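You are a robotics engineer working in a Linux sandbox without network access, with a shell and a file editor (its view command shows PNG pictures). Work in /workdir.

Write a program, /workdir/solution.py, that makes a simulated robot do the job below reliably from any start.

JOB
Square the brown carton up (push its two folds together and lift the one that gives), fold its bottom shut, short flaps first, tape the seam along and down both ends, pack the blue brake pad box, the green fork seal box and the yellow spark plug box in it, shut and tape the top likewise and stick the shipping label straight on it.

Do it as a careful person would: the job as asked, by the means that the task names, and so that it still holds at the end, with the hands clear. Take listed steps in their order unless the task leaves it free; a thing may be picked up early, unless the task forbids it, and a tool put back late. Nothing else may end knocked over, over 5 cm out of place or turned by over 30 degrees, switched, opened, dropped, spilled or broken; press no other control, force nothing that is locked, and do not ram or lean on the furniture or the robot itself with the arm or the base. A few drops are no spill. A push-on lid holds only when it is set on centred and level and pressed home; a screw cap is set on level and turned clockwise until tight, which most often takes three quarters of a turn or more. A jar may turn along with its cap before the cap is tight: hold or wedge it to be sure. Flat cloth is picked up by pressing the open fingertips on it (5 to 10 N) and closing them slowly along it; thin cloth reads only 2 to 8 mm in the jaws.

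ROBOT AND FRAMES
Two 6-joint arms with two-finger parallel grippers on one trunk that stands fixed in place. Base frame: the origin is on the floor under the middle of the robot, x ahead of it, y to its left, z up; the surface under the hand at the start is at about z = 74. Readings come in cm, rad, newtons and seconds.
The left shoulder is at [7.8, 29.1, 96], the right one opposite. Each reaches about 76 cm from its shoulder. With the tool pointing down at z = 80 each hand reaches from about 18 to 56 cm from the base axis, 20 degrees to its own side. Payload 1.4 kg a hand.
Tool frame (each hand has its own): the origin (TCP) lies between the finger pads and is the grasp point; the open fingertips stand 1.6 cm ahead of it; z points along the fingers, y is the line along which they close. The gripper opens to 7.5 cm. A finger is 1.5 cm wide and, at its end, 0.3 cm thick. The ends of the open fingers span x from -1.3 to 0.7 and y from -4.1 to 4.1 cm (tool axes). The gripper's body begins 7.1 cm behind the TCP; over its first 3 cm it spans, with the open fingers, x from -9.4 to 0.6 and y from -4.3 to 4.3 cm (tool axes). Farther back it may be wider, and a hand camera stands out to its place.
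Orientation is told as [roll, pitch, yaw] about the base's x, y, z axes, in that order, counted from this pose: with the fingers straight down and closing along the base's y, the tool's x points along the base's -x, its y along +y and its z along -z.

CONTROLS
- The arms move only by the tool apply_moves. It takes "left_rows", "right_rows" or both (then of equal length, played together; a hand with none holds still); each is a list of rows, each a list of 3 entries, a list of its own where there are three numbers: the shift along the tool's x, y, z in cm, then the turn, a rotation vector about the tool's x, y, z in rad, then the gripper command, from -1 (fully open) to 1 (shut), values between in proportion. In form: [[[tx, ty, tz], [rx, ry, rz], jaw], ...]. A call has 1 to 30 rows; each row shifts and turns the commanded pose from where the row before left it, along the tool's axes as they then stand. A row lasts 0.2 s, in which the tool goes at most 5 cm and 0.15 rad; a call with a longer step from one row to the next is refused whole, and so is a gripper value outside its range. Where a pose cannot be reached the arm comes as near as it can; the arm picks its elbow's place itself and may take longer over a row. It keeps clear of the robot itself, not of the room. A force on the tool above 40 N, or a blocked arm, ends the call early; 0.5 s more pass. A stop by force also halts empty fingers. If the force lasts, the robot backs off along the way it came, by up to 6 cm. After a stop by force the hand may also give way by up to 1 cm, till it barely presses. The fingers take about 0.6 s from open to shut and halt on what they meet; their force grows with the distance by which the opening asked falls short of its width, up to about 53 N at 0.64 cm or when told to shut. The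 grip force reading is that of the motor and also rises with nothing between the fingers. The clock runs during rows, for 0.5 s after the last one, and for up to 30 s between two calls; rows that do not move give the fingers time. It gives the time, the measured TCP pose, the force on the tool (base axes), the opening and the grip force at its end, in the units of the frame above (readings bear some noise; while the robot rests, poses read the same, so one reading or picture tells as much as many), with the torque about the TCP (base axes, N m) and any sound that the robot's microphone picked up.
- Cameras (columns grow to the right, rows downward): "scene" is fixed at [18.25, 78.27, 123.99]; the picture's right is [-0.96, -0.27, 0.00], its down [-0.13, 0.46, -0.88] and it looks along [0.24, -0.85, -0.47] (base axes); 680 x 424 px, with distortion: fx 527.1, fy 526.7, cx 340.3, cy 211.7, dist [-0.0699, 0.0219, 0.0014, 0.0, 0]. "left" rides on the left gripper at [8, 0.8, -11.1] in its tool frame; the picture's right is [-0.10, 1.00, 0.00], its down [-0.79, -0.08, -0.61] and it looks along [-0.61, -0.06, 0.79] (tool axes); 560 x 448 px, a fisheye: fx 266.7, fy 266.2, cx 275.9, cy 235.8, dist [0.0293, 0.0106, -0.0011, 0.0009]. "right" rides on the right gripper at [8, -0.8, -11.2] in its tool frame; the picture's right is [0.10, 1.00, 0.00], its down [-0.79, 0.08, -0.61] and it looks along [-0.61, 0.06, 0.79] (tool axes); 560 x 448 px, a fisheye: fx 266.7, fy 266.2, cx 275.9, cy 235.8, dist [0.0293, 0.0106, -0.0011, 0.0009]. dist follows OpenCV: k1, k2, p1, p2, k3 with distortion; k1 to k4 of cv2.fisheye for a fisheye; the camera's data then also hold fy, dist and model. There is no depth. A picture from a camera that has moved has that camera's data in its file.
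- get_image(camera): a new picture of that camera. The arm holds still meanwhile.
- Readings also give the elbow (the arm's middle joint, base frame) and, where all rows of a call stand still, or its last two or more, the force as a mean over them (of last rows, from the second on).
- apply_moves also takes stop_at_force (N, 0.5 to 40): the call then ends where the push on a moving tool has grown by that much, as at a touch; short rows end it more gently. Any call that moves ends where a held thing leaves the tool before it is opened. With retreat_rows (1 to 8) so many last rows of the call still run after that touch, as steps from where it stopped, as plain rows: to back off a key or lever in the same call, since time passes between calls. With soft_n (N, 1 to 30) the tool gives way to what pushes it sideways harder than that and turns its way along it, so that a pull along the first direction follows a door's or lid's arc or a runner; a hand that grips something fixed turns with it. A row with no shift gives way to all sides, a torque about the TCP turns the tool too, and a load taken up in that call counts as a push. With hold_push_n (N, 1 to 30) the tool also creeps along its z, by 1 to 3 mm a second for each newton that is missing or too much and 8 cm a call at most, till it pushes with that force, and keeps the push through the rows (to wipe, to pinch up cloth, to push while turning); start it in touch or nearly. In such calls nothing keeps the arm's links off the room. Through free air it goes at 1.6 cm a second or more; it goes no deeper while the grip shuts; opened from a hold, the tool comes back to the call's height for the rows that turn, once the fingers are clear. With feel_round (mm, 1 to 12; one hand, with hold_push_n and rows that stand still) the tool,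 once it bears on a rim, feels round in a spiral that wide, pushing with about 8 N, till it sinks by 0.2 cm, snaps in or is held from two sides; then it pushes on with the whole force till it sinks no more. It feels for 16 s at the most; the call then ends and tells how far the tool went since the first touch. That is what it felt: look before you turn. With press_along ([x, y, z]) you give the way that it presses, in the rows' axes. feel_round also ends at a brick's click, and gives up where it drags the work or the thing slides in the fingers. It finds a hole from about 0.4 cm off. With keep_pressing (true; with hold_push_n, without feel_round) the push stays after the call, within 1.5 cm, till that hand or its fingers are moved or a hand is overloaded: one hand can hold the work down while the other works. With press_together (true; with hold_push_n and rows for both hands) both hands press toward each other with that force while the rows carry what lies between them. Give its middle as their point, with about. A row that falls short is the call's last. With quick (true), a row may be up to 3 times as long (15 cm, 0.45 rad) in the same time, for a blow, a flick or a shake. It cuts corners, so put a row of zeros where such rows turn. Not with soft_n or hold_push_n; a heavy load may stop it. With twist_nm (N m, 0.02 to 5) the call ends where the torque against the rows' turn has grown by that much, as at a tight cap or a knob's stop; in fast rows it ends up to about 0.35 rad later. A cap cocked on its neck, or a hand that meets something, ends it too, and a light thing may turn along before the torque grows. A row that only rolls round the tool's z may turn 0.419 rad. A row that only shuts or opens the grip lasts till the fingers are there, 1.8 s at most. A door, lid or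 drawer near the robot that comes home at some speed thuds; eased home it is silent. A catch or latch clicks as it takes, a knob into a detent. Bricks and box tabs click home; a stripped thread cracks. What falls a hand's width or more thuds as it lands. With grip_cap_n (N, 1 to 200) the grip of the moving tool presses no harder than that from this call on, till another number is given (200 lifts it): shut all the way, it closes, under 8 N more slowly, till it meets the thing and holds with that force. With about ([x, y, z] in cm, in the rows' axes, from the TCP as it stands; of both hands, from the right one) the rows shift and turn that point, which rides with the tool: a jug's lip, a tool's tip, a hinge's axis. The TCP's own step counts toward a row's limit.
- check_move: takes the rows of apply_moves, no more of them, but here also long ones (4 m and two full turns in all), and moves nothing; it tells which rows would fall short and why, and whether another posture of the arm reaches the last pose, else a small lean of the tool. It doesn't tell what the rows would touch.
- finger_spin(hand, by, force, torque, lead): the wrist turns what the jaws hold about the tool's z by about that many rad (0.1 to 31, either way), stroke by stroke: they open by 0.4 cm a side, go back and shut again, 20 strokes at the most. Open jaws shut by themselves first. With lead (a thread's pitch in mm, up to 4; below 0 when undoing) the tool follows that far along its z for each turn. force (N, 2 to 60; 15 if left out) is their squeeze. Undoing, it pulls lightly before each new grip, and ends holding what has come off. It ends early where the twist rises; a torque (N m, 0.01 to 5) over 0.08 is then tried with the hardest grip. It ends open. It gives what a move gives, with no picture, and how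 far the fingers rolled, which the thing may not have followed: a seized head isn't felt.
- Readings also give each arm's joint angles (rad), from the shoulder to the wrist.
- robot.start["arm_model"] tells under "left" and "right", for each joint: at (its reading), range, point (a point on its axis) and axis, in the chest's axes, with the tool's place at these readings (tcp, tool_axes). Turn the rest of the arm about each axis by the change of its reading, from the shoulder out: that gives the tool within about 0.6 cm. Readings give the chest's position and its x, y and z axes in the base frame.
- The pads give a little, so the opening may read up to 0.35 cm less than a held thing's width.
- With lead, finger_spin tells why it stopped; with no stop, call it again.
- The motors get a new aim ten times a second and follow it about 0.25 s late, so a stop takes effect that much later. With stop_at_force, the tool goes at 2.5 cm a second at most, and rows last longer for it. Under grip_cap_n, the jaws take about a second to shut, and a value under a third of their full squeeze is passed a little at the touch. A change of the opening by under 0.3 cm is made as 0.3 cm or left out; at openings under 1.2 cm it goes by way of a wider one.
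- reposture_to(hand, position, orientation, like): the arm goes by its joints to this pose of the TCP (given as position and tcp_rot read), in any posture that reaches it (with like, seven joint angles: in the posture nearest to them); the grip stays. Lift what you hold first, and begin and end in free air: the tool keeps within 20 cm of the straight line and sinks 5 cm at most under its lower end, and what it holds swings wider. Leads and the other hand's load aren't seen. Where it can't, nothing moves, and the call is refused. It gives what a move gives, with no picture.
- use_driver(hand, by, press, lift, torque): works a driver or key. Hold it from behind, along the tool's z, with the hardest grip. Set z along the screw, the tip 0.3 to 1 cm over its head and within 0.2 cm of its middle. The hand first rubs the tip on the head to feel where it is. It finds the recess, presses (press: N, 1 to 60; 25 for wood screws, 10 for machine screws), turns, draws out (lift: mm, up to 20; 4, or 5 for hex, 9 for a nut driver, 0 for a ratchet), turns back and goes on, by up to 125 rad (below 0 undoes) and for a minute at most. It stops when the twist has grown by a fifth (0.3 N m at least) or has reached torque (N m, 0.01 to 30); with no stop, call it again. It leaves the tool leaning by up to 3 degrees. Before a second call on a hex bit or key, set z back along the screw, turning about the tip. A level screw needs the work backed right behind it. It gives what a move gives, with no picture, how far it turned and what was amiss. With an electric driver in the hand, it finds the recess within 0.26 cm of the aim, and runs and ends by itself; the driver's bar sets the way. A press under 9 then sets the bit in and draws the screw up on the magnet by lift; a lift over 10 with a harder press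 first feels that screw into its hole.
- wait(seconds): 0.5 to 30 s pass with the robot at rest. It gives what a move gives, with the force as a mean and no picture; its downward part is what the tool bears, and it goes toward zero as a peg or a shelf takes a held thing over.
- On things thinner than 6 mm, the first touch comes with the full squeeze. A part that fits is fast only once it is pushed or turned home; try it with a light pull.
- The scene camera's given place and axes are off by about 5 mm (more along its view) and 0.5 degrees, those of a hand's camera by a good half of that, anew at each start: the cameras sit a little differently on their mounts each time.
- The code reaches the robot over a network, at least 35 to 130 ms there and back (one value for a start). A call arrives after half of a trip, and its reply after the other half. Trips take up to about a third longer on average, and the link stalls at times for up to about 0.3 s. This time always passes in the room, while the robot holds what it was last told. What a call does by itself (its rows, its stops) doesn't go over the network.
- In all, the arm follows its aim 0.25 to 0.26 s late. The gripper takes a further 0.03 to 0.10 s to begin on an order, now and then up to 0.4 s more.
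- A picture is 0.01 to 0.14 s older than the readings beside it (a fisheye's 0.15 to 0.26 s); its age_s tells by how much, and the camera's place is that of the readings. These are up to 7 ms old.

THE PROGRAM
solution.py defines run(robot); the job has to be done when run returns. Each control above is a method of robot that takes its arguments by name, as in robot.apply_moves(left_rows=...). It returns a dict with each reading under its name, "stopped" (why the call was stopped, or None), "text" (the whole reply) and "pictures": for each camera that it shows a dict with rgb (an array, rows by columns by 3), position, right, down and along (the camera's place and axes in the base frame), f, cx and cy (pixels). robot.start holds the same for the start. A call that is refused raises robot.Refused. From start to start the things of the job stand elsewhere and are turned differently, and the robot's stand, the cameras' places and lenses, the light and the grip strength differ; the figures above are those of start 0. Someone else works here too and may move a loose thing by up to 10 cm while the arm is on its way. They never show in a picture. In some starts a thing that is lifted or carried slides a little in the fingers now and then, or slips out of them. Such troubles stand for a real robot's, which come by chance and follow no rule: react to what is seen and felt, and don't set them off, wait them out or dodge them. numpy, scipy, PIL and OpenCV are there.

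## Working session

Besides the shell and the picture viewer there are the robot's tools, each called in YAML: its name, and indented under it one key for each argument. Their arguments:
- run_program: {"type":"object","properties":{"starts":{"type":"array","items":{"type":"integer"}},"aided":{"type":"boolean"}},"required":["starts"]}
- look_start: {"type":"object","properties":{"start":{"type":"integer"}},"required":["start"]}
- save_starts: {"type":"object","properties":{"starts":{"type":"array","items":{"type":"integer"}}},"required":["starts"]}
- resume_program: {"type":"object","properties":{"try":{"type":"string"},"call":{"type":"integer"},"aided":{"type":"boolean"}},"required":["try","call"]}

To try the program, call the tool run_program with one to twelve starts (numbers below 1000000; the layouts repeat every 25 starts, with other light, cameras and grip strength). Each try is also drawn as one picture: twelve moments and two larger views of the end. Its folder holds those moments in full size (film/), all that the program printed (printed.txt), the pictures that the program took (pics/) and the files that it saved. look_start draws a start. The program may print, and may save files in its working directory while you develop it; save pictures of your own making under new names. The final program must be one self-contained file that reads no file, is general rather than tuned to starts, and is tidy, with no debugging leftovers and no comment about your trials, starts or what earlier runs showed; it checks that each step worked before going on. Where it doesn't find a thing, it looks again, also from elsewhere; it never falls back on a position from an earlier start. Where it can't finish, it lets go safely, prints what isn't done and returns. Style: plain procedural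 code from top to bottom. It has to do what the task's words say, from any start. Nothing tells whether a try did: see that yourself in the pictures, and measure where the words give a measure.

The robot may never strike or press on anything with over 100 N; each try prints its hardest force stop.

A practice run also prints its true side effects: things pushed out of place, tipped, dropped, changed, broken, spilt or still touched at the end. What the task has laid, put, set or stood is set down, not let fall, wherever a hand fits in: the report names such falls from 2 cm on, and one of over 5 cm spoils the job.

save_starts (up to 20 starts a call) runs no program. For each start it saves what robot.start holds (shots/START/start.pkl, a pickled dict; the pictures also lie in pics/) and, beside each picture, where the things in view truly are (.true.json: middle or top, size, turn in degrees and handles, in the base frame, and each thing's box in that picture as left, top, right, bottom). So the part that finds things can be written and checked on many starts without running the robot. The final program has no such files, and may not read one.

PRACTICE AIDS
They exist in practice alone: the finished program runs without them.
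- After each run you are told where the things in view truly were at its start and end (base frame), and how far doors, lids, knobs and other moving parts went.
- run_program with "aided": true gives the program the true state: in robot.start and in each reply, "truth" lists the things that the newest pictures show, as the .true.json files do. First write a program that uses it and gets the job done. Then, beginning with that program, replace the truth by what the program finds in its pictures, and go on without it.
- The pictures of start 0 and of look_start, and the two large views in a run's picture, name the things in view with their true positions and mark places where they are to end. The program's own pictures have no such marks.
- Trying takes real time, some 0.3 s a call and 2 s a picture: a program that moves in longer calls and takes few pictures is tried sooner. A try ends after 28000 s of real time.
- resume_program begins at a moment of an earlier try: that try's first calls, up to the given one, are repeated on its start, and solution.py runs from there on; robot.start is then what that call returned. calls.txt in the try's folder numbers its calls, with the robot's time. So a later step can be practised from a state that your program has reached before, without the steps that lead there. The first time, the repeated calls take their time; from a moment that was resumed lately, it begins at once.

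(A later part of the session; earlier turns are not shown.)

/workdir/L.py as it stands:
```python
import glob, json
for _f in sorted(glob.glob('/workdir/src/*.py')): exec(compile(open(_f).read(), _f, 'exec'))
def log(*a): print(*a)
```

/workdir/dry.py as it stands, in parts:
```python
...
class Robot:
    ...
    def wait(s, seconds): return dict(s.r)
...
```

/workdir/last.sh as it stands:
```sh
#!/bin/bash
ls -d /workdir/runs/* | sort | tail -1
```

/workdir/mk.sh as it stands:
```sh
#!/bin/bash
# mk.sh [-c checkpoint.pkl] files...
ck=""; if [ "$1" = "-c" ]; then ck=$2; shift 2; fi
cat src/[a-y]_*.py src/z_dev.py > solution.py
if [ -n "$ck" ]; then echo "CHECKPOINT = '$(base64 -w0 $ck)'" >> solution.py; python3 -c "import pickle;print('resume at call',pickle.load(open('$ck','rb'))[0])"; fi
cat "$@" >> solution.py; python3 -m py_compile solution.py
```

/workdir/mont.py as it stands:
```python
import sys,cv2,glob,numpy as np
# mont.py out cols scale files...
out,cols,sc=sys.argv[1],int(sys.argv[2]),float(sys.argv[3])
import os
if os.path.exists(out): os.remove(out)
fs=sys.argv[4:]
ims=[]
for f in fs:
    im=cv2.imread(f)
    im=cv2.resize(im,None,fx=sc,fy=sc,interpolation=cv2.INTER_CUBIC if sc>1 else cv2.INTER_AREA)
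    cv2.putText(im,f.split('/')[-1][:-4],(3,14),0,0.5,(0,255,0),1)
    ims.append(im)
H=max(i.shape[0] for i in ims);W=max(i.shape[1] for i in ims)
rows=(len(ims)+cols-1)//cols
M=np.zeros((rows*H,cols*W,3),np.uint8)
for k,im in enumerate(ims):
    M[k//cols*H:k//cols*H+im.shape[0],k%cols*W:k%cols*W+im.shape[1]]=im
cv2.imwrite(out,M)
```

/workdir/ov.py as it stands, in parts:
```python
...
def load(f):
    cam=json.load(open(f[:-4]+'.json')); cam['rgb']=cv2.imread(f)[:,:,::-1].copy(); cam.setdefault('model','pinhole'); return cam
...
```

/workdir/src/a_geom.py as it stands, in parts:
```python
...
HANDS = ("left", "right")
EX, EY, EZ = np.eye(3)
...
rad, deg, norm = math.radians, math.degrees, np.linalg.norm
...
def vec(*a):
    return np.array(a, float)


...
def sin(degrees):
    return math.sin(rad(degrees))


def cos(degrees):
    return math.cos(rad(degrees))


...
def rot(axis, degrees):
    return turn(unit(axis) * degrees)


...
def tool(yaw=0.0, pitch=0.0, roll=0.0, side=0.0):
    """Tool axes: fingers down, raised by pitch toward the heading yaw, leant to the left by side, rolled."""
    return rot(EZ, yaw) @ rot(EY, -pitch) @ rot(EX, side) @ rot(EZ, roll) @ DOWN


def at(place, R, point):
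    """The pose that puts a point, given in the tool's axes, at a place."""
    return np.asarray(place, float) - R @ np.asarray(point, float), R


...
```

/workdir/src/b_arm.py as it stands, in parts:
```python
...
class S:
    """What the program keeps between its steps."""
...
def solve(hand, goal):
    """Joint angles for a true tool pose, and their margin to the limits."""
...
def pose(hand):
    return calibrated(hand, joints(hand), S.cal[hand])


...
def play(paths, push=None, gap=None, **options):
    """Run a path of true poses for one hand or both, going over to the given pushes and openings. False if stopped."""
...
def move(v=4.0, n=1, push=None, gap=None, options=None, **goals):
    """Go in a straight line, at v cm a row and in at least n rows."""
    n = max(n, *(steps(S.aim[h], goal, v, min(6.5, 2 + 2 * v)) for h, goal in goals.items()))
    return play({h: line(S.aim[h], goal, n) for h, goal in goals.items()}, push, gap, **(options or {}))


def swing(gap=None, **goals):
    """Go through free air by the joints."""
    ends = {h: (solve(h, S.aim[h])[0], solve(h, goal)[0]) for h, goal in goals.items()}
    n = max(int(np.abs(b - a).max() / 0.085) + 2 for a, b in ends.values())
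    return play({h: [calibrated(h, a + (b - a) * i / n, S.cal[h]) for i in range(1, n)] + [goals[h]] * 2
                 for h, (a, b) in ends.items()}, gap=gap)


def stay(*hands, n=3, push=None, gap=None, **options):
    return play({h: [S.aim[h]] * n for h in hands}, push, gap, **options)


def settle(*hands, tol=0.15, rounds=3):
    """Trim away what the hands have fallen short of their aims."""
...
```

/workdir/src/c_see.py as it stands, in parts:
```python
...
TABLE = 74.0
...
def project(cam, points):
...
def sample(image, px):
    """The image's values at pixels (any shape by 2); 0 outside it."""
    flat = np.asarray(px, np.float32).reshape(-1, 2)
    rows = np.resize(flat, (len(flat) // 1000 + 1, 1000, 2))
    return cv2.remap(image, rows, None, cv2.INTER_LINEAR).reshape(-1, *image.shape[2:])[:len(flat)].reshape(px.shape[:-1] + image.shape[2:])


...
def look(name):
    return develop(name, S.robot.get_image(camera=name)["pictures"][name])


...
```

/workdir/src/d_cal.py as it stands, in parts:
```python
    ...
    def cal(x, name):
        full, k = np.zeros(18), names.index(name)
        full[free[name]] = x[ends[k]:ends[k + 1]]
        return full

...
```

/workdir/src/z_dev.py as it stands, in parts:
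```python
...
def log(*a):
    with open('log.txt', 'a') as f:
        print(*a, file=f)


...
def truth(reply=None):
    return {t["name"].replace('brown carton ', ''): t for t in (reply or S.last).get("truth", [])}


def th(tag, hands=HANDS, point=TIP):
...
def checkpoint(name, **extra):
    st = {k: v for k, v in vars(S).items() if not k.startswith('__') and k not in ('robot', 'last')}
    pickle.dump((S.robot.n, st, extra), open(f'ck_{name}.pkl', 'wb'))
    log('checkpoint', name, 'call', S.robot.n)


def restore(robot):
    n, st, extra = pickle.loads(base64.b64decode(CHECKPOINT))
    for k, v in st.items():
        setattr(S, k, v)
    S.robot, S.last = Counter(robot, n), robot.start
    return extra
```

```bash
cd /workdir; cat > dev/e4.py <<'EOF'

def run(robot):
    X = restore(robot); flat = X['flat']
    Rc = rot(EZ, flat[2])
    W = lambda x, y, z: vec(*flat[:2], TABLE) + Rc @ vec(x, y + 0.2, z)
    x = -1
    C = lambda a, r=15.2: W(x, -11.2 - r * cos(a), 0.5 + r * sin(a))
    g = 3.0
    def nest(a, r=15.2):
        return at(C(a, r), Rc @ tool(0, 8, 0, min(55, 90 - a / 2)), vec(-0.2, 0, 1.6 - g / 2 / math.tan(rad(a / 2))))
    move(n=8, right=nest(65), gap=dict(right=g), push=dict(right=(0, 3, -3))); th('nest')
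    def sweep(a0, a1, F):
        n = int(abs(a1 - a0) / 3) + 1
        play(dict(right=[nest(a) for a in np.linspace(a0, a1, n + 1)[1:]]), push=dict(right=(0, F * cos(a1) + 2 * sin(a1), -F * sin(a1) + 2 * cos(a1)))); th('a%d' % a1, ['right'])
    sweep(65, 78, 10)
    p, R = S.aim['left']
    move(n=3, left=(p + vec(0, 2, 3), R), push=dict(left=(0, 0, 0)))
    move(left=(p + vec(-4, 20, 22), R)); th('left')
    sweep(78, 95, 10)
    a = 95
    for b in (125, 140, 152):
        sweep(a, b, 7)
        look('scene')
        play(dict(right=[nest(t, 15.2 + 0.1 * (b - t)) for t in np.linspace(b, b - 40, 16)]), push=dict(right=(0, 0, 0))); th('back', ['right'])
        move(right=nest(b - 40, 23)); th('free', ['right'])
        S.last = S.robot.wait(seconds=10); th('wait', ['right'])
        T = truth(); a = (T.get('left wall') or T['right wall'])['now']
        flat[:2] = vec(*T['brown carton']['centre'][:2]) + (-0.2, -0.5)
        move(right=nest(a - 5, 20)); move(v=1, right=nest(a - 5)); th('nest', ['right'])
        sweep(a - 5, a + 5, 12); a += 5
        if a < 80: break
EOF
./mk.sh -c ck_a70_1.pkl dev/e4.py; python3 dry.py 1
```

```text
resume at call 83
REACH right ((array([-1.1 ,  1.29,  0.23,  2.5 ,  1.09, -1.32]), -4.027363169668467), (array([ 41.55, -91.68, 106.87]), array([[-0.99, -0.11,  0.08],
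       [ 0.  ,  0.57,  0.82],
       [-0.14,  0.81, -0.57]])))
1 FAIL Trouble("a place is out of the right hand's reach") [(747, "move(right=nest(a - 5, 20)); move(v=1, right=nest(a - 5)); th('nest', ['right'])"), (324, 'return play({h: line(S.aim[h], goal, n) for h, goal in goals.items()}, push, gap, **(options or {}))'), (271, 'raise Trouble(f"a place is out of the {hand} hand\'s reach")')]
```

resume_program:
  try: "030_start1"
  call: 83
  aided: true

```text
start 1: the program ran to its end; ended at 192 s after 13 calls; force stops 0; side effects: pc carton back is still touched; picture: runs/032_start1/film.png
truly, at the start (base frame, cm): brown carton middle [48.0, -12.0, 74.2], turned -90.0 degrees; blue brake pad box middle [46.6, 25.2, 75.8], turned -9.0 degrees; brown carton inside top [43.5, -12.0, 81.8], turned -90.0 degrees; green fork seal box middle [43.9, 10.5, 75.7], turned -10.0 degrees; yellow spark plug box middle [45.8, 17.7, 75.7], turned -8.0 degrees; shipping label middle [59.9, 13.0, 81.5], turned -90.0 degrees; brown carton left bottom flap middle [39.5, -8.5, 74.8], turned to 0.0 degrees (shut 90.0, open 0.0); brown carton front bottom flap middle [39.1, -12.0, 74.2], turned to 0.0 degrees (shut 90.0, open 0.0); brown carton left wall middle [48.0, -8.5, 74.8], turned to 2.0 degrees (shut 90.0, open 0.0); brown carton back bottom flap middle [39.1, -27.0, 75.1], turned to 0.0 degrees (shut 90.0, open 0.0); brown carton right bottom flap middle [39.5, -30.5, 74.4], turned to -0.0 degrees (shut 90.0, open 0.0); brown carton back wall middle [48.0, -27.0, 75.1], turned to 178.0 degrees (shut 90.0, open 0.0); brown carton left top flap middle [56.5, -8.5, 74.8], turned to 0.0 degrees (shut 90.0, open 0.0); brown carton front top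 flap middle [56.9, -12.0, 74.2], turned to 0.0 degrees (shut 90.0, open 0.0); brown carton right wall middle [48.0, -30.5, 74.4], turned to 2.0 degrees (shut 90.0, open 0.0); brown carton back top flap middle [56.9, -27.0, 75.1], turned to 0.0 degrees (shut 90.0, open 0.0)
truly, at the end (base frame, cm): brown carton middle [47.7, -11.0, 74.2], turned -91.0 degrees; blue brake pad box middle [46.6, 25.2, 75.8], turned -9.0 degrees; brown carton inside top [43.3, -11.0, 81.8], turned -91.0 degrees; green fork seal box middle [43.9, 10.5, 75.7], turned -10.0 degrees; yellow spark plug box middle [45.8, 17.7, 75.7], turned -8.0 degrees; shipping label middle [59.9, 13.0, 81.5], turned -90.0 degrees; brown carton right wall middle [47.6, -22.4, 81.9], turned to 88.2 degrees (shut 90.0, open 0.0); brown carton right bottom flap middle [39.1, -22.3, 81.8], turned to -0.0 degrees (shut 90.0, open 0.0); brown carton back wall middle [47.7, -11.5, 89.5], turned to 91.8 degrees (shut 90.0, open 0.0); brown carton right top flap middle [56.1, -22.5, 81.8], turned to -0.0 degrees (shut 90.0, open 0.0); brown carton back bottom flap middle [38.8, -11.4, 89.5], turned to 0.0 degrees (shut 90.0, open 0.0); brown carton back top flap middle [56.6, -11.6, 89.5], turned to 0.0 degrees (shut 90.0, open 0.0); brown carton front bottom flap middle [38.9, -10.9, 74.2], turned to 0.1 degrees (shut 90.0, open 0.0); orange spares tray middle [45.4, 17.8, 74.7], turned -99.0 degrees; brown carton left wall middle [47.9, -0.1, 81.9], turned to 88.2 degrees (shut 90.0, open 0.0); brown carton left bottom flap middle [39.4, 0.0, 81.9], turned to 0.0 degrees (shut 90.0, open 0.0)
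truly, parts that move: brown carton left bottom flap turns from 90 (shut) to 0 (open) degrees: 0 at the start, 0 to 0 on the way, 0 at the end; brown carton front bottom flap turns from 90 (shut) to 0 (open) degrees: 0 at the start, 0 to 0.1 on the way, 0.1 at the end; brown carton left wall turns from 90 (shut) to 0 (open) degrees: 2 at the start, 2 to 131.8 on the way, 88.2 at the end; brown carton back bottom flap turns from 90 (shut) to 0 (open) degrees: 0 at the start, 0 to 0 on the way, 0 at the end; brown carton right bottom flap turns from 90 (shut) to 0 (open) degrees: -0 at the start, -0 to -0 on the way, -0 at the end; brown carton back wall turns from 90 (shut) to 0 (open) degrees: 178 at the start, 48.2 to 178 on the way, 91.8 at the end; brown carton left top flap turns from 90 (shut) to 0 (open) degrees: 0 at the start, 0 to 0 on the way, 0 at the end; brown carton front top flap turns from 90 (shut) to 0 (open) degrees: 0 at the start, 0 to 0.1 on the way, 0.1 at the end
```

```bash
cd /workdir; cat $(./last.sh)/log.txt
```

```text
nest   #84 [48.0, -11.8, 74.3] -90.0 0 lw=76 L[46.3 -1.3 74. ] e[-0.3 -0.1 -0.2] F[-3  4  6] g0.0 R[ 46.9 -27.9  87.5] e[-0.   0.1  0.5] F[-5  0  3] g3.1
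a78    #85 [48.0, -11.8, 74.3] -90.0 1 lw=91 R[ 46.7 -24.3  88.1] e[-0.2  0.9 -0.1] F[ 4 -3  7] g3.1
left   #87 [47.9, -11.8, 74.2] -90.0 0 lw=91 L[43.2 19.  96.5] e[0.6 0.2 0.3] F[-1 -1 -1] g0.0 R[ 46.7 -24.3  88.1] e[-0.2  0.9 -0.1] F[ 4 -3  8] g3.1
a95    #88 [47.9, -11.8, 74.2] -90.0 0 lw=104 R[ 46.7 -20.9  87.9] e[-0.2  0.3 -0.7] F[ 4 -1  6] g3.1
a125   #89 [47.9, -11.8, 74.2] -90.0 0 lw=132 R[ 46.6 -15.1  85.1] e[-0.2 -0.7 -1.2] F[0 2 3] g3.1
back   #91 [47.7, -11.0, 74.2] -91.0 0 lw=74 R[ 47.1 -24.3  92.3] e[ 0.2 -0.4 -0.2] F[-4  1 -1] g3.1
free   #92 [47.7, -11.0, 74.2] -91.0 0 lw=74 R[ 47.6 -24.6  96.3] e[ 0.7 -0.2 -0. ] F[-1  0  0] g3.1
wait   #93 [47.7, -11.0, 74.2] -91.0 0 lw=74 R[ 47.  -24.5  96.5] e[ 0.1 -0.2  0.2] F[-1  1  0] g3.1
nest   #95 [47.7, -11.0, 74.2] -91.0 0 lw=75 R[ 46.3 -26.   87.9] e[-0.3  0.2  0.4] F[ 0 -2  3] g3.1
a78    #96 [47.7, -11.0, 74.2] -91.0 0 lw=88 R[ 46.5 -22.8  88.5] e[-0.1  1.2  0.2] F[ 4 -3  9] g3.1
```

```bash
cd /workdir; cat >> src/z_dev.py <<'EOF'


def shot(name, tag):
    cam = look(name)
    pickle.dump({k: v for k, v in cam.items() if k not in ('tint',)} | {'free': cam['free'].astype(np.uint8), 'hand': {h: pose(h) for h in HANDS}, 'white': S.white.get(name), 'truth': truth()}, open(f'p_{tag}.pkl', 'wb'))
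    cv2.imwrite(f'p_{tag}.png', cam['rgb'][:, :, ::-1])
    return cam
EOF
cat > dev/e5.py <<'EOF'

def run(robot):
    X = restore(robot); flat = X['flat']
    G = rot(EZ, -21.2); O = vec(64.4, -63.5, 76.9)
    g = lambda u, v, w=0: O + G @ vec(u, v, w)
    views = [((3, 1, 8), tool(-21, 35)), ((-10, 4, 10), tool(-21, 30)), ((-18, 4, 10), tool(-21, 10)), ((-4, -6, 4), tool(20, 35, 30)), ((-4, 10, 6), tool(-60, 40, -30)), ((-14, -4, 3), tool(15, 25, 40)), ((-14, 13, 5), tool(-60, 25, -40))]
    for k, (p, R) in enumerate(views):
        if solve('right', (g(*p), R))[1] < 0.03:
            log('skip', k); continue
        move(right=(vec(*S.aim['right'][0][:2], max(90, S.aim['right'][0][2])), S.aim['right'][1]))
        swing(right=(g(*p) + (-3, 2, 8), R)); move(right=(g(*p), R)); stay('right'); shot('right', f'g{k}')
    R = tool(-21.2, 20)
    swing(right=(g(-19.5, 3.6, 14), R))
    move(v=2, right=(g(-19.5, 3.6, 4), R)); settle('right'); shot('right', 'pre')
    move(v=1, right=(g(-19.5, 3.6, 0), R)); settle('right'); th('at')
    stay('right', n=5, gap=dict(right=0)); stay('right'); th('grip'); log(S.last['right_grip_force'], S.last['right_wrist_torque'], truth().get('red tape gun'))
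    checkpoint('gun', flat=flat)
    move(v=1, right=(g(-19.5, 3.6, 10), R)); th('up'); log(S.last['right_wrist_torque'], truth().get('red tape gun'))
    shot('right', 'held'); shot('scene', 'sheld')
    S.last = S.robot.wait(seconds=5); th('wait');  log(S.last['right_wrist_torque'], truth().get('red tape gun'))
    for d in (2, -2, 2, -2):
        move(v=0.5, right=(g(-19.5, 3.6, 10 + d), R)); th('bob', ['right']); log(S.last['right_wrist_torque'])
EOF
./mk.sh -c ck_cal_1.pkl dev/e5.py; python3 dry.py 1; grep skip /tmp/dry/log.txt
```

```text
resume at call 67
REACH right ((array([-0.31,  1.28,  0.23,  1.08,  2.01,  1.18]), -0.013532015768782912), (array([ 64.29, -52.73,  90.  ]), array([[ 0.1 ,  0.94,  0.32],
       [ 0.82,  0.1 , -0.56],
       [-0.56,  0.32, -0.77]])))
1 FAIL Trouble("a place is out of the right hand's reach") [(735, "move(right=(vec(*S.aim['right'][0][:2], max(90, S.aim['right'][0][2])), S.aim['right'][1]))"), (324, 'return play({h: line(S.aim[h], goal, n) for h, goal in goals.items()}, push, gap, **(options or {}))'), (271, 'raise Trouble(f"a place is out of the {hand} hand\'s reach")')]
skip 0
skip 3
```

```bash
cd /workdir; python3 - <<'EOF'
s=open('dev/e5.py').read()
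s=s.replace("move(right=(vec(*S.aim['right'][0][:2], max(90, S.aim['right'][0][2])), S.aim['right'][1]))","move(right=(S.aim['right'][0] + (-3, 2, 6 if k else 0), S.aim['right'][1]))")
s=s.replace("((3, 1, 8), tool(-21, 35))","((0, 1, 7), tool(-21, 55))").replace("((-4, -6, 4), tool(20, 35, 30))","((-5, -5, 4), tool(5, 50, 30))")
s=s.replace("    R = tool(-21.2, 20)\n","    R = tool(-21.2, 20)\n    move(right=(S.aim['right'][0] + (-3, 2, 8), S.aim['right'][1]))\n")
open('dev/e5.py','w').write(s)
EOF
./mk.sh -c ck_cal_1.pkl dev/e5.py; python3 dry.py 1; grep skip /tmp/dry/log.txt
```

```text
resume at call 67
1 dry ok 41 calls 79 s
```

resume_program:
  try: "030_start1"
  call: 67
  aided: true

```text
start 1: the program ran to its end; ended at 231 s after 53 calls; force stops 0; side effects: pc gun is still touched; pc gun does not stay where it was left; picture: runs/033_start1/film.png
truly, at the start (base frame, cm): brown carton middle [48.0, -12.0, 74.2], turned -90.0 degrees; blue brake pad box middle [46.6, 25.2, 75.8], turned -9.0 degrees; brown carton inside top [43.5, -12.0, 81.8], turned -90.0 degrees; green fork seal box middle [43.9, 10.5, 75.7], turned -10.0 degrees; yellow spark plug box middle [45.8, 17.7, 75.7], turned -8.0 degrees; shipping label middle [59.9, 13.0, 81.5], turned -90.0 degrees; brown carton left bottom flap middle [39.5, -8.5, 74.8], turned to 0.0 degrees (shut 90.0, open 0.0); brown carton front bottom flap middle [39.1, -12.0, 74.2], turned to 0.0 degrees (shut 90.0, open 0.0); brown carton left wall middle [48.0, -8.5, 74.8], turned to 2.0 degrees (shut 90.0, open 0.0); brown carton back bottom flap middle [39.1, -27.0, 75.1], turned to 0.0 degrees (shut 90.0, open 0.0); brown carton right bottom flap middle [39.5, -30.5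, 74.4], turned to -0.0 degrees (shut 90.0, open 0.0); brown carton back wall middle [48.0, -27.0, 75.1], turned to 178.0 degrees (shut 90.0, open 0.0); brown carton left top flap middle [56.5, -8.5, 74.8], turned to 0.0 degrees (shut 90.0, open 0.0); brown carton front top flap middle [56.9, -12.0, 74.2], turned to 0.0 degrees (shut 90.0, open 0.0); brown carton right wall middle [48.0, -30.5, 74.4], turned to 2.0 degrees (shut 90.0, open 0.0); brown carton back top flap middle [56.9, -27.0, 75.1], turned to 0.0 degrees (shut 90.0, open 0.0)
truly, at the end (base frame, cm): brown carton middle [48.0, -12.0, 74.2], turned -90.0 degrees; blue brake pad box middle [46.6, 25.2, 75.8], turned -9.0 degrees; brown carton inside top [43.5, -12.0, 81.8], turned -90.0 degrees; green fork seal box middle [43.9, 10.5, 75.7], turned -10.0 degrees; yellow spark plug box middle [45.8, 17.7, 75.7], turned -8.0 degrees; shipping label middle [59.9, 13.0, 81.5], turned -90.0 degrees; red tape gun middle [51.7, -52.2, 83.0], turned -21.0 degrees; brown carton right wall middle [48.0, -30.5, 74.4], turned to 2.0 degrees (shut 90.0, open 0.0); brown carton right bottom flap middle [39.5, -30.5, 74.4], turned to -0.0 degrees (shut 90.0, open 0.0); brown carton right top flap middle [56.5, -30.5, 74.4], turned to -0.0 degrees (shut 90.0, open 0.0); brown carton back wall middle [48.0, -27.0, 75.1], turned to 178.0 degrees (shut 90.0, open 0.0); brown carton back bottom flap middle [39.1, -27.0, 75.1], turned to 0.0 degrees (shut 90.0, open 0.0); brown carton back top flap middle [56.9, -27.0, 75.1], turned to 0.0 degrees (shut 90.0, open 0.0); orange spares tray middle [45.4, 17.8, 74.7], turned -99.0 degrees; brown carton front bottom flap middle [39.1, -12.0, 74.2], turned to 0.0 degrees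 (shut 90.0, open 0.0); brown carton front top flap middle [56.9, -12.0, 74.2], turned to 0.0 degrees (shut 90.0, open 0.0)
truly, parts that move: brown carton left bottom flap turns from 90 (shut) to 0 (open) degrees: 0 at the start, 0 to 0 on the way, 0 at the end; brown carton front bottom flap turns from 90 (shut) to 0 (open) degrees: 0 at the start, 0 to 0 on the way, 0 at the end; brown carton left wall turns from 90 (shut) to 0 (open) degrees: 2 at the start, 2 to 2 on the way, 2 at the end; brown carton back bottom flap turns from 90 (shut) to 0 (open) degrees: 0 at the start, 0 to 0 on the way, 0 at the end; brown carton right bottom flap turns from 90 (shut) to 0 (open) degrees: -0 at the start, -0 to -0 on the way, -0 at the end; brown carton back wall turns from 90 (shut) to 0 (open) degrees: 178 at the start, 178 to 178 on the way, 178 at the end; brown carton left top flap turns from 90 (shut) to 0 (open) degrees: 0 at the start, 0 to 0 on the way, 0 at the end; brown carton front top flap turns from 90 (shut) to 0 (open) degrees: 0 at the start, 0 to 0 on the way, 0 at the end
```

```bash
cd /workdir; R=$(./last.sh); cut -c1-330 $R/log.txt; python3 mont.py v/a.png 3 1.0 $R/p_g[0-6].png $R/p_held.png $R/p_sheld.png
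```

```text
at     #110 [48.0, -12.0, 74.2] -90.0 0 rw=2 L[27.9 35.8 98.8] e[0.2 0.3 0.6] F[1 0 1] g7.5 R[ 48.2 -53.4  75.5] e[ 0. -0.  0.] F[ 0 -1  1] g7.5
grip   #112 [48.0, -12.0, 74.2] -90.0 0 rw=2 L[27.9 35.8 98.8] e[0.2 0.3 0.6] F[0 0 1] g7.5 R[ 48.3 -53.5  75.4] e[ 0.1 -0.2 -0.1] F[-1  1  4] g2.2
51.8 [-0.1, 0.14, -0.02] {'name': 'red tape gun', 'centre': [53.5, -53.1, 76.9], 'size': [30.7, 12.5, 5.8], 'yaw': -22.0, 'tilt': 0, 'foot_top_z': [74.0, 79.8], 'handles': [[44.2, -51.3, 76.9]]}
checkpoint gun call 112
up     #113 [48.0, -12.0, 74.2] -90.0 0 rw=2 L[27.9 35.8 98.8] e[0.2 0.3 0.6] F[0 0 0] g7.5 R[ 46.6 -52.6  83.3] e[-1.6  0.8 -2.2] F[ 0  1 -5] g2.2
[0.0, 0.25, -0.01] {'name': 'red tape gun', 'centre': [51.8, -52.2, 84.3], 'size': [30.7, 12.5, 5.8], 'yaw': -21.0, 'tilt': 5, 'foot_top_z': [79.9, 88.7], 'handles': [[42.5, -50.4, 85.2]]}
wait   #116 [48.0, -12.0, 74.2] -90.0 0 rw=2 L[27.9 35.8 98.8] e[0.2 0.3 0.6] F[0 1 0] g7.5 R[ 46.5 -52.5  83.4] e[-1.7  0.8 -2.1] F[ 1  0 -7] g2.2
[0.01, 0.29, 0.0] {'name': 'red tape gun', 'centre': [51.7, -52.1, 84.4], 'size': [30.7, 12.5, 5.8], 'yaw': -21.0, 'tilt': 6, 'foot_top_z': [80.0, 88.9], 'handles': [[42.4, -50.4, 85.3]]}
bob    #117 [48.0, -12.0, 74.2] -90.0 0 rw=2 R[ 46.6 -52.5  85.1] e[-1.6  0.9 -2.4] F[ 0  0 -6] g2.2
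[0.05, 0.26, 0.01]
bob    #118 [48.0, -12.0, 74.2] -90.0 0 rw=2 R[ 46.6 -52.6  81.9] e[-1.6  0.8 -1.6] F[ 1  0 -3] g2.2
[0.06, 0.32, 0.02]
bob    #119 [48.0, -12.0, 74.2] -90.0 0 rw=2 R[ 46.6 -52.5  85.2] e[-1.6  0.8 -2.3] F[ 0  1 -6] g2.2
[0.05, 0.28, 0.03]
bob    #120 [48.0, -12.0, 74.2] -90.0 0 rw=2 R[ 46.5 -52.5  81.9] e[-1.7  0.9 -1.5] F[ 1 -1 -2] g2.2
[0.07, 0.34, 0.0]
```

View /workdir/v/a.png

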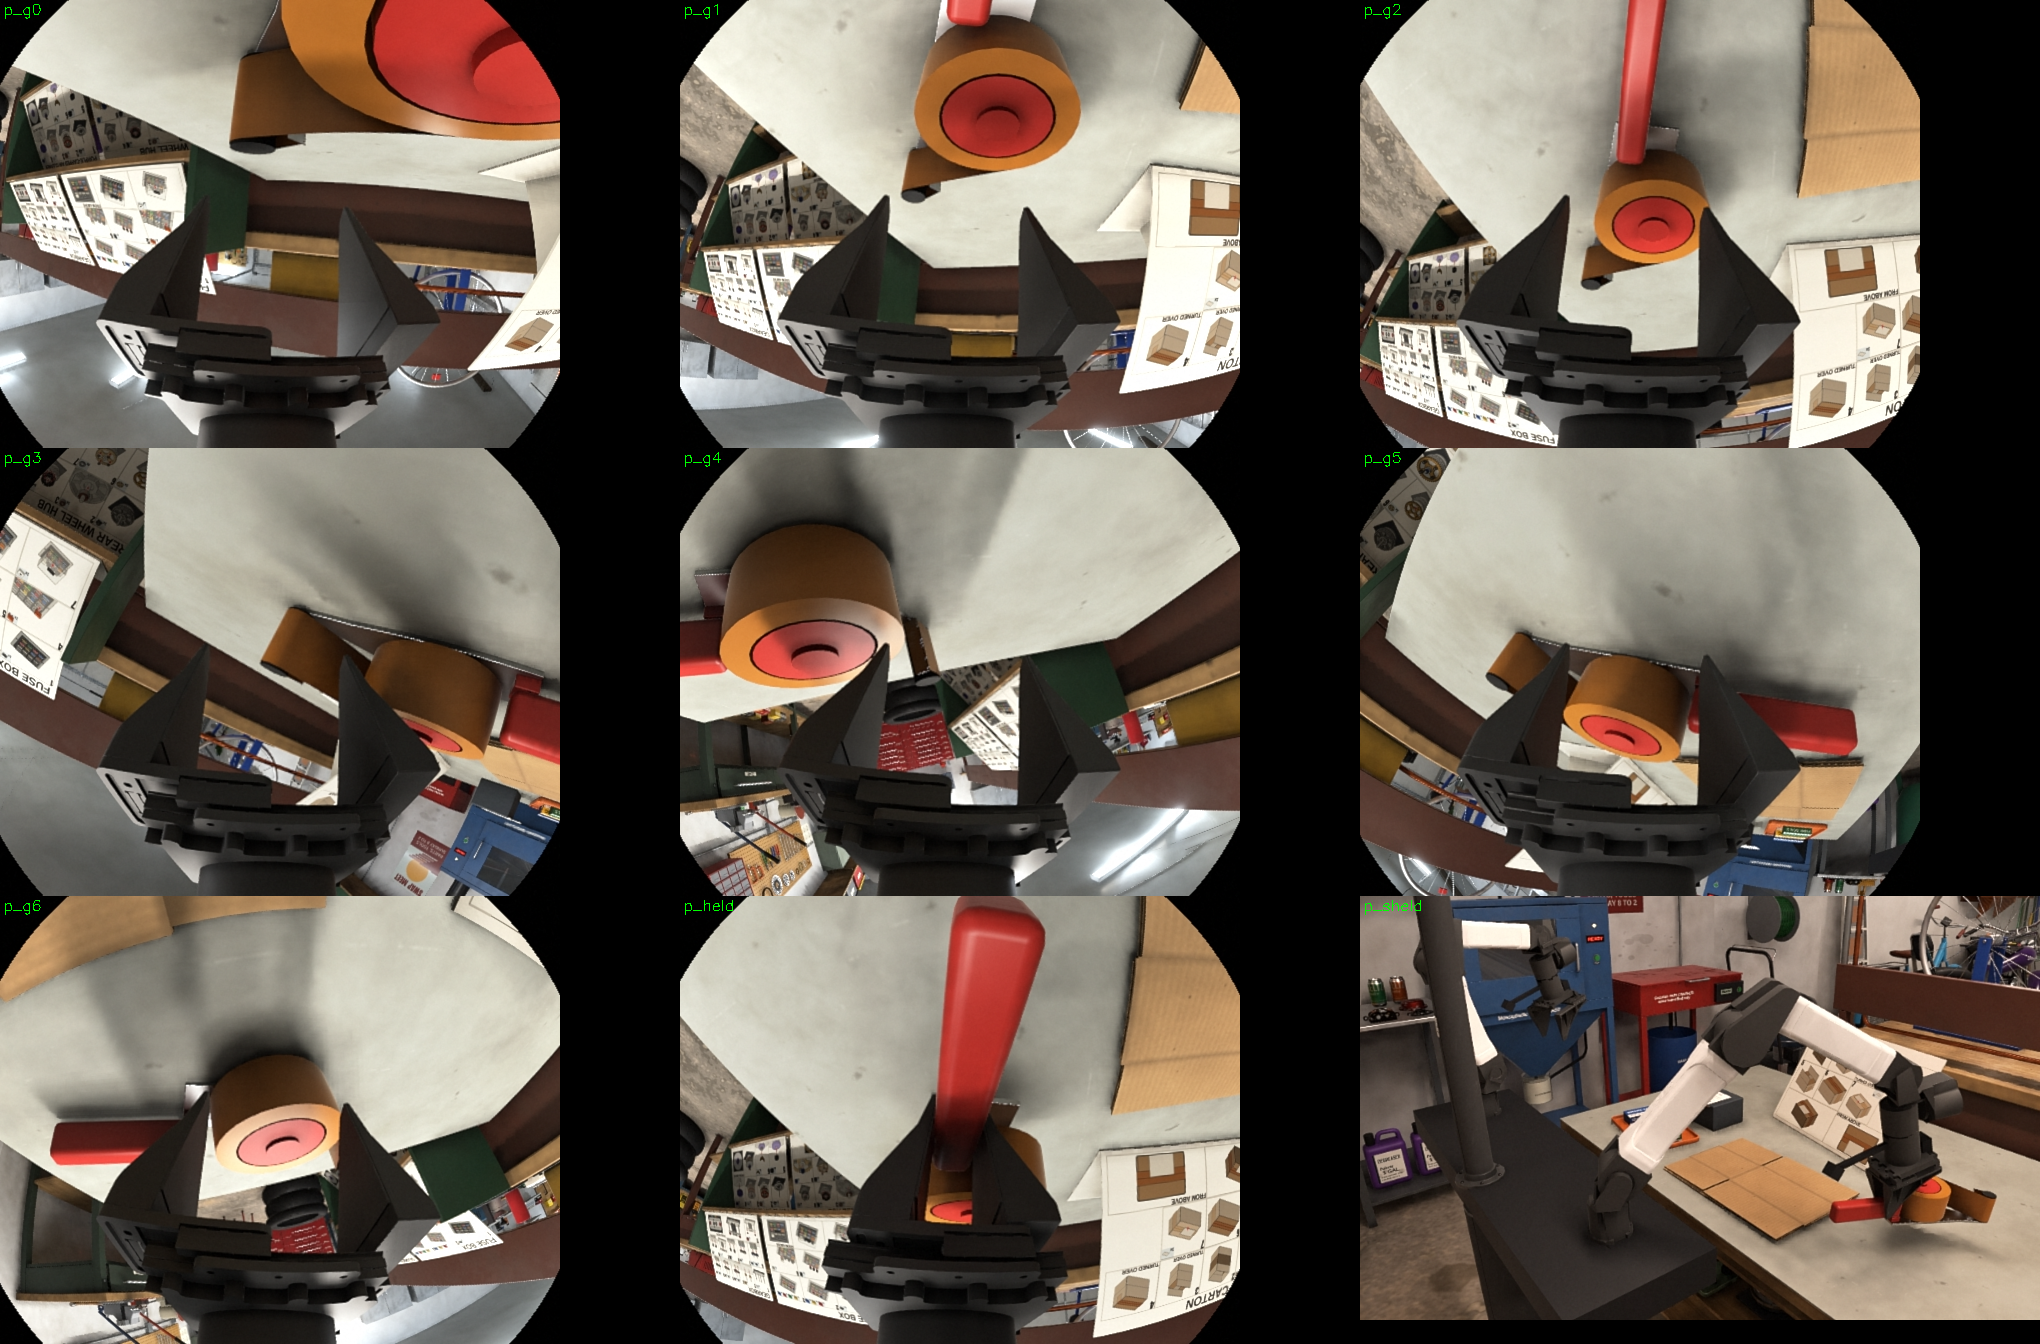

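```bash
cd /workdir; cat > g1.py <<'EOF'
from L import *
R='runs/033_start1'
G = rot(EZ, -21.2); O = vec(64.4, -63.5, 76.9)
ims=[]
def rect(cam,w,u0,u1,v0,v1,sc):
    V,U=np.meshgrid(np.arange(v1,v0,-1/sc),np.arange(u1,u0,-1/sc))
    P=O+np.stack([U,V,0*U+w],-1)@G.T
    im=sample(cam['rgb'],project(cam,P.reshape(-1,3)).reshape(*U.shape,2))[:,:,::-1].copy()
    im=(255*(im/255)**0.6).astype(np.uint8)
    for u in range(int(u0)+1,int(u1)+1):
        for v in range(int(v0)+1,int(v1)+1):
            cv2.circle(im,(int((v1-v)*sc),int((u1-u)*sc)),1+(u%5==0 and v%5==0)*2,(255,255,0) if u or v else (0,255,0),-1)
    return im
C={k:pickle.load(open(f'{R}/p_g{k}.pkl','rb')) for k in range(7)}
top=np.hstack([rect(C[k],2.6,-6,3,-3,6,45) for k in (0,1,3,4)])
bot=np.hstack([rect(C[k],w,-32,3,-4,14,22.5) for k,w in ((2,2.5),(2,1.8),(5,-2.7),(6,-2.7))])
cv2.imwrite('v/a.png',np.vstack([top,bot]))
EOF
python3 g1.py
```

```text
(no output)
```

View /workdir/v/a.png

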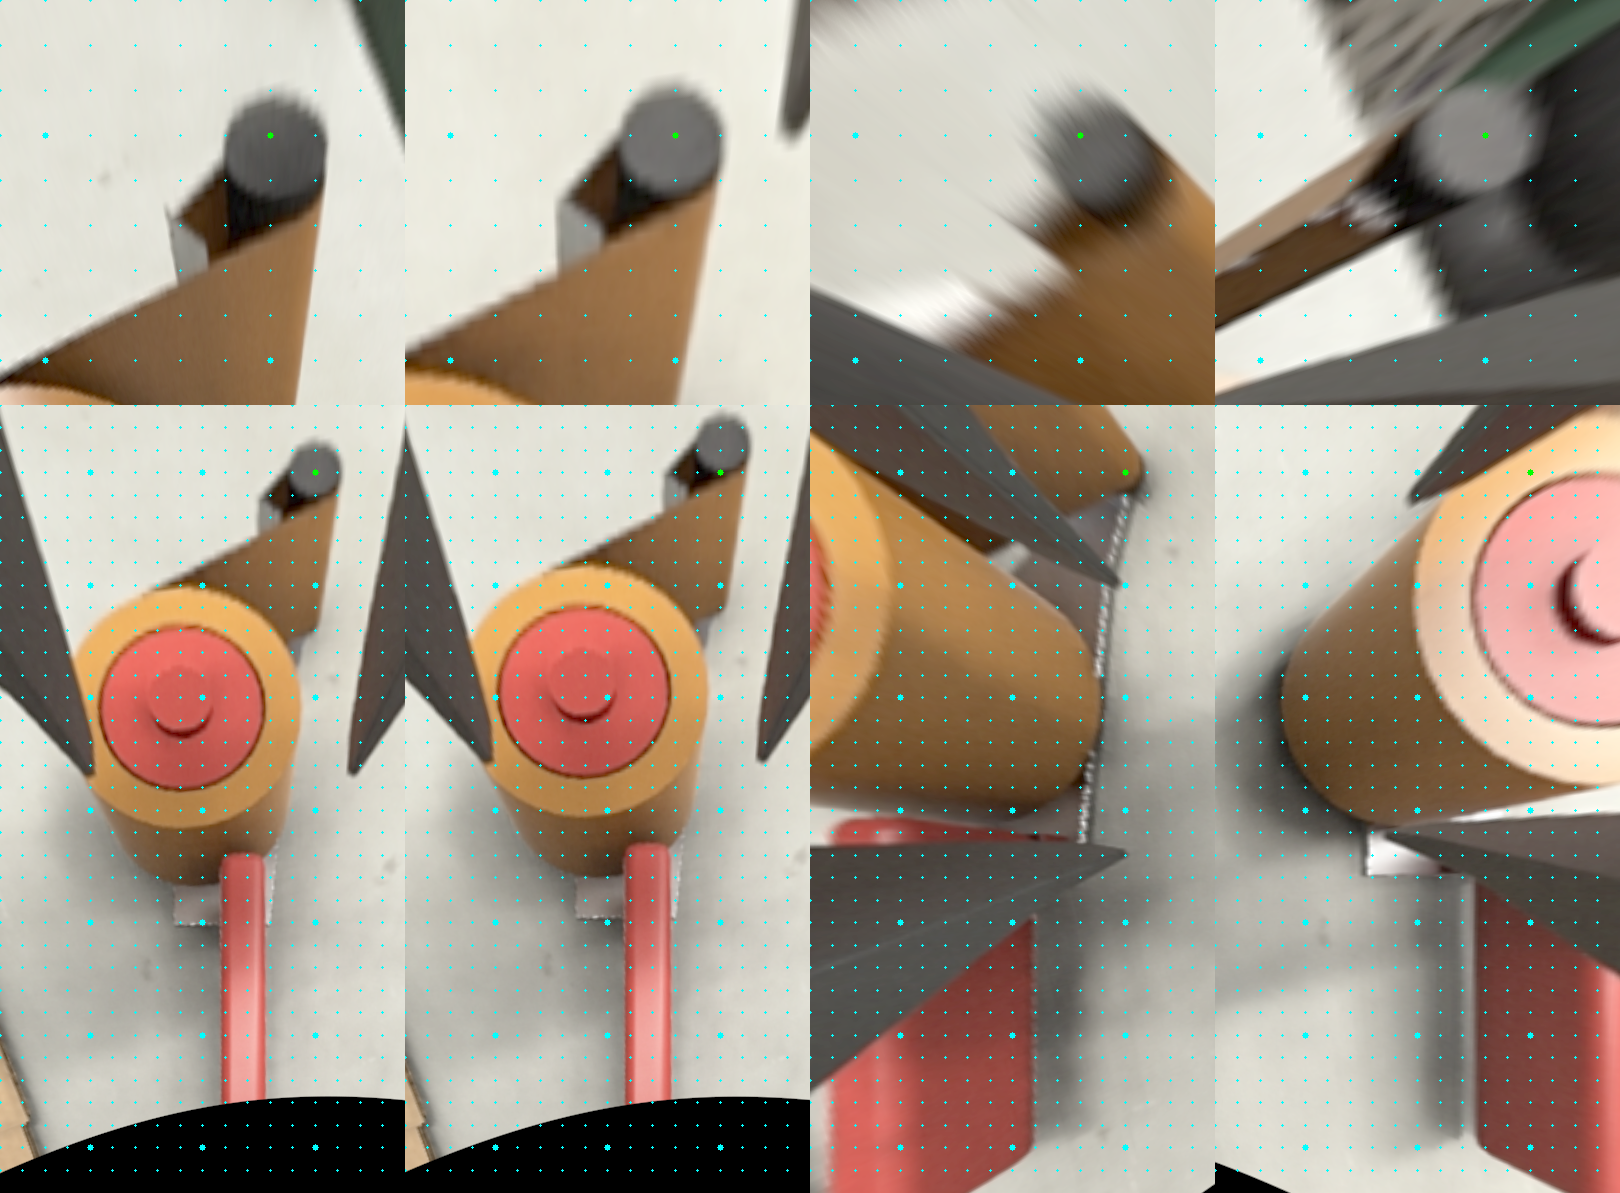

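```bash
cd /workdir; cat > r1.py <<'EOF'
from L import *
for h in HANDS: S.cal[h]=np.zeros(18)
def gunpose(roller,psi,gam):
    t=vec(cos(psi),sin(psi),0); w=np.cross(EZ,t); u=-EZ*cos(gam)-t*sin(gam)
    return roller,np.column_stack([u,np.cross(w,u),w])
def toolpose(G,beta,ug=-19):
    return G[0]+G[1]@vec(ug,3.2,0),G[1]@tool(0,beta)
if __name__=='__main__':
  for psi in (60,90,120,150,180):
    for beta in (0,20,45):
        out=[]
        for (x0,y0,zt) in ((40,-12,84.6),(40,-12,92),(45,-28,84.6),(45,-28,92)):
            t=vec(cos(psi),sin(psi),0); s=''
            for (a,dz) in ((-12.6,-5),(0,1.2),(12.6,-5)):
                ok=[g for g in range(-60,151,10) if solve('right',toolpose(gunpose(vec(x0,y0,zt+dz)+a*t,psi,g),beta))[1]>0.1]
                s+=f'{(min(ok) if ok else 999):4d}..{(max(ok) if ok else 999):<3d}'+('*' if ok and len(ok)!=(max(ok)-min(ok))//10+1 else ' ')
            out.append(s)
        print(f'{psi:3d} {beta:2d}',' |'.join(out))
EOF
python3 r1.py
```

```text
 60  0  999..999  999..999  999..999  | 999..999  999..999  999..999  | 999..999   70..90    70..150  | 999..999   70..110   70..150 
 60 20   30..50   -40..20   -50..10   |  30..40   -50..10   -60..10   | 999..999  999..999  999..999  | 999..999  999..999  999..999 
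 60 45   10..30   -40..10   -50..0    |  10..20   -50..0    -60..0    | 999..999  999..999  999..999  | 999..999  999..999  999..999 
 90  0  999..999   70..70    70..140  | 999..999   70..100   70..140  | 999..999  999..999  999..999  | 999..999   70..80    70..80  
 90 20  999..999  999..999  999..999  | 999..999  999..999  999..999  | 999..999   80..80   999..999  | 999..999   80..90    90..90  
 90 45  999..999  999..999  999..999  | 999..999  999..999  999..999  | 999..999  999..999  999..999  | 999..999  999..999  999..999 
120  0  999..999  999..999  999..999  | 999..999   70..80   999..999  | 999..999  999..999  999..999  | 999..999  999..999  999..999 
120 20  999..999  999..999   80..80   | 999..999   80..80    80..80   | 999..999  999..999  999..999  |  70..70    70..70   999..999 
120 45  999..999  999..999  999..999  | 999..999  999..999  999..999  | 999..999  999..999  999..999  |  70..70   999..999  999..999 
150  0  999..999  999..999  999..999  | 999..999  999..999  999..999  | 999..999  999..999  999..999  |  70..70    70..70   999..999 
150 20  999..999  999..999  999..999  |  70..70   999..999  999..999  |   0..60   -20..50   -50..-30  |   0..70   -10..60   -40..-30 
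150 45  999..999  999..999  999..999  |  70..70    80..80   999..999  |   0..60   -10..50   -30..0    |  10..70    10..70   -20..0   
180  0  999..999  999..999  999..999  | 999..999  999..999  999..999  | 999..999  999..999   80..110  | 999..999  999..999  110..110 
180 20    0..70   -10..60   -40..30   |  10..80     0..70   -30..40   |  40..70   999..999   60..100  | 999..999  999..999  100..100 
180 45   10..60     0..50   -30..100* |  10..70    10..70   -10..110* |  20..80    20..70    10..100  |  30..80    40..70    90..100 
```

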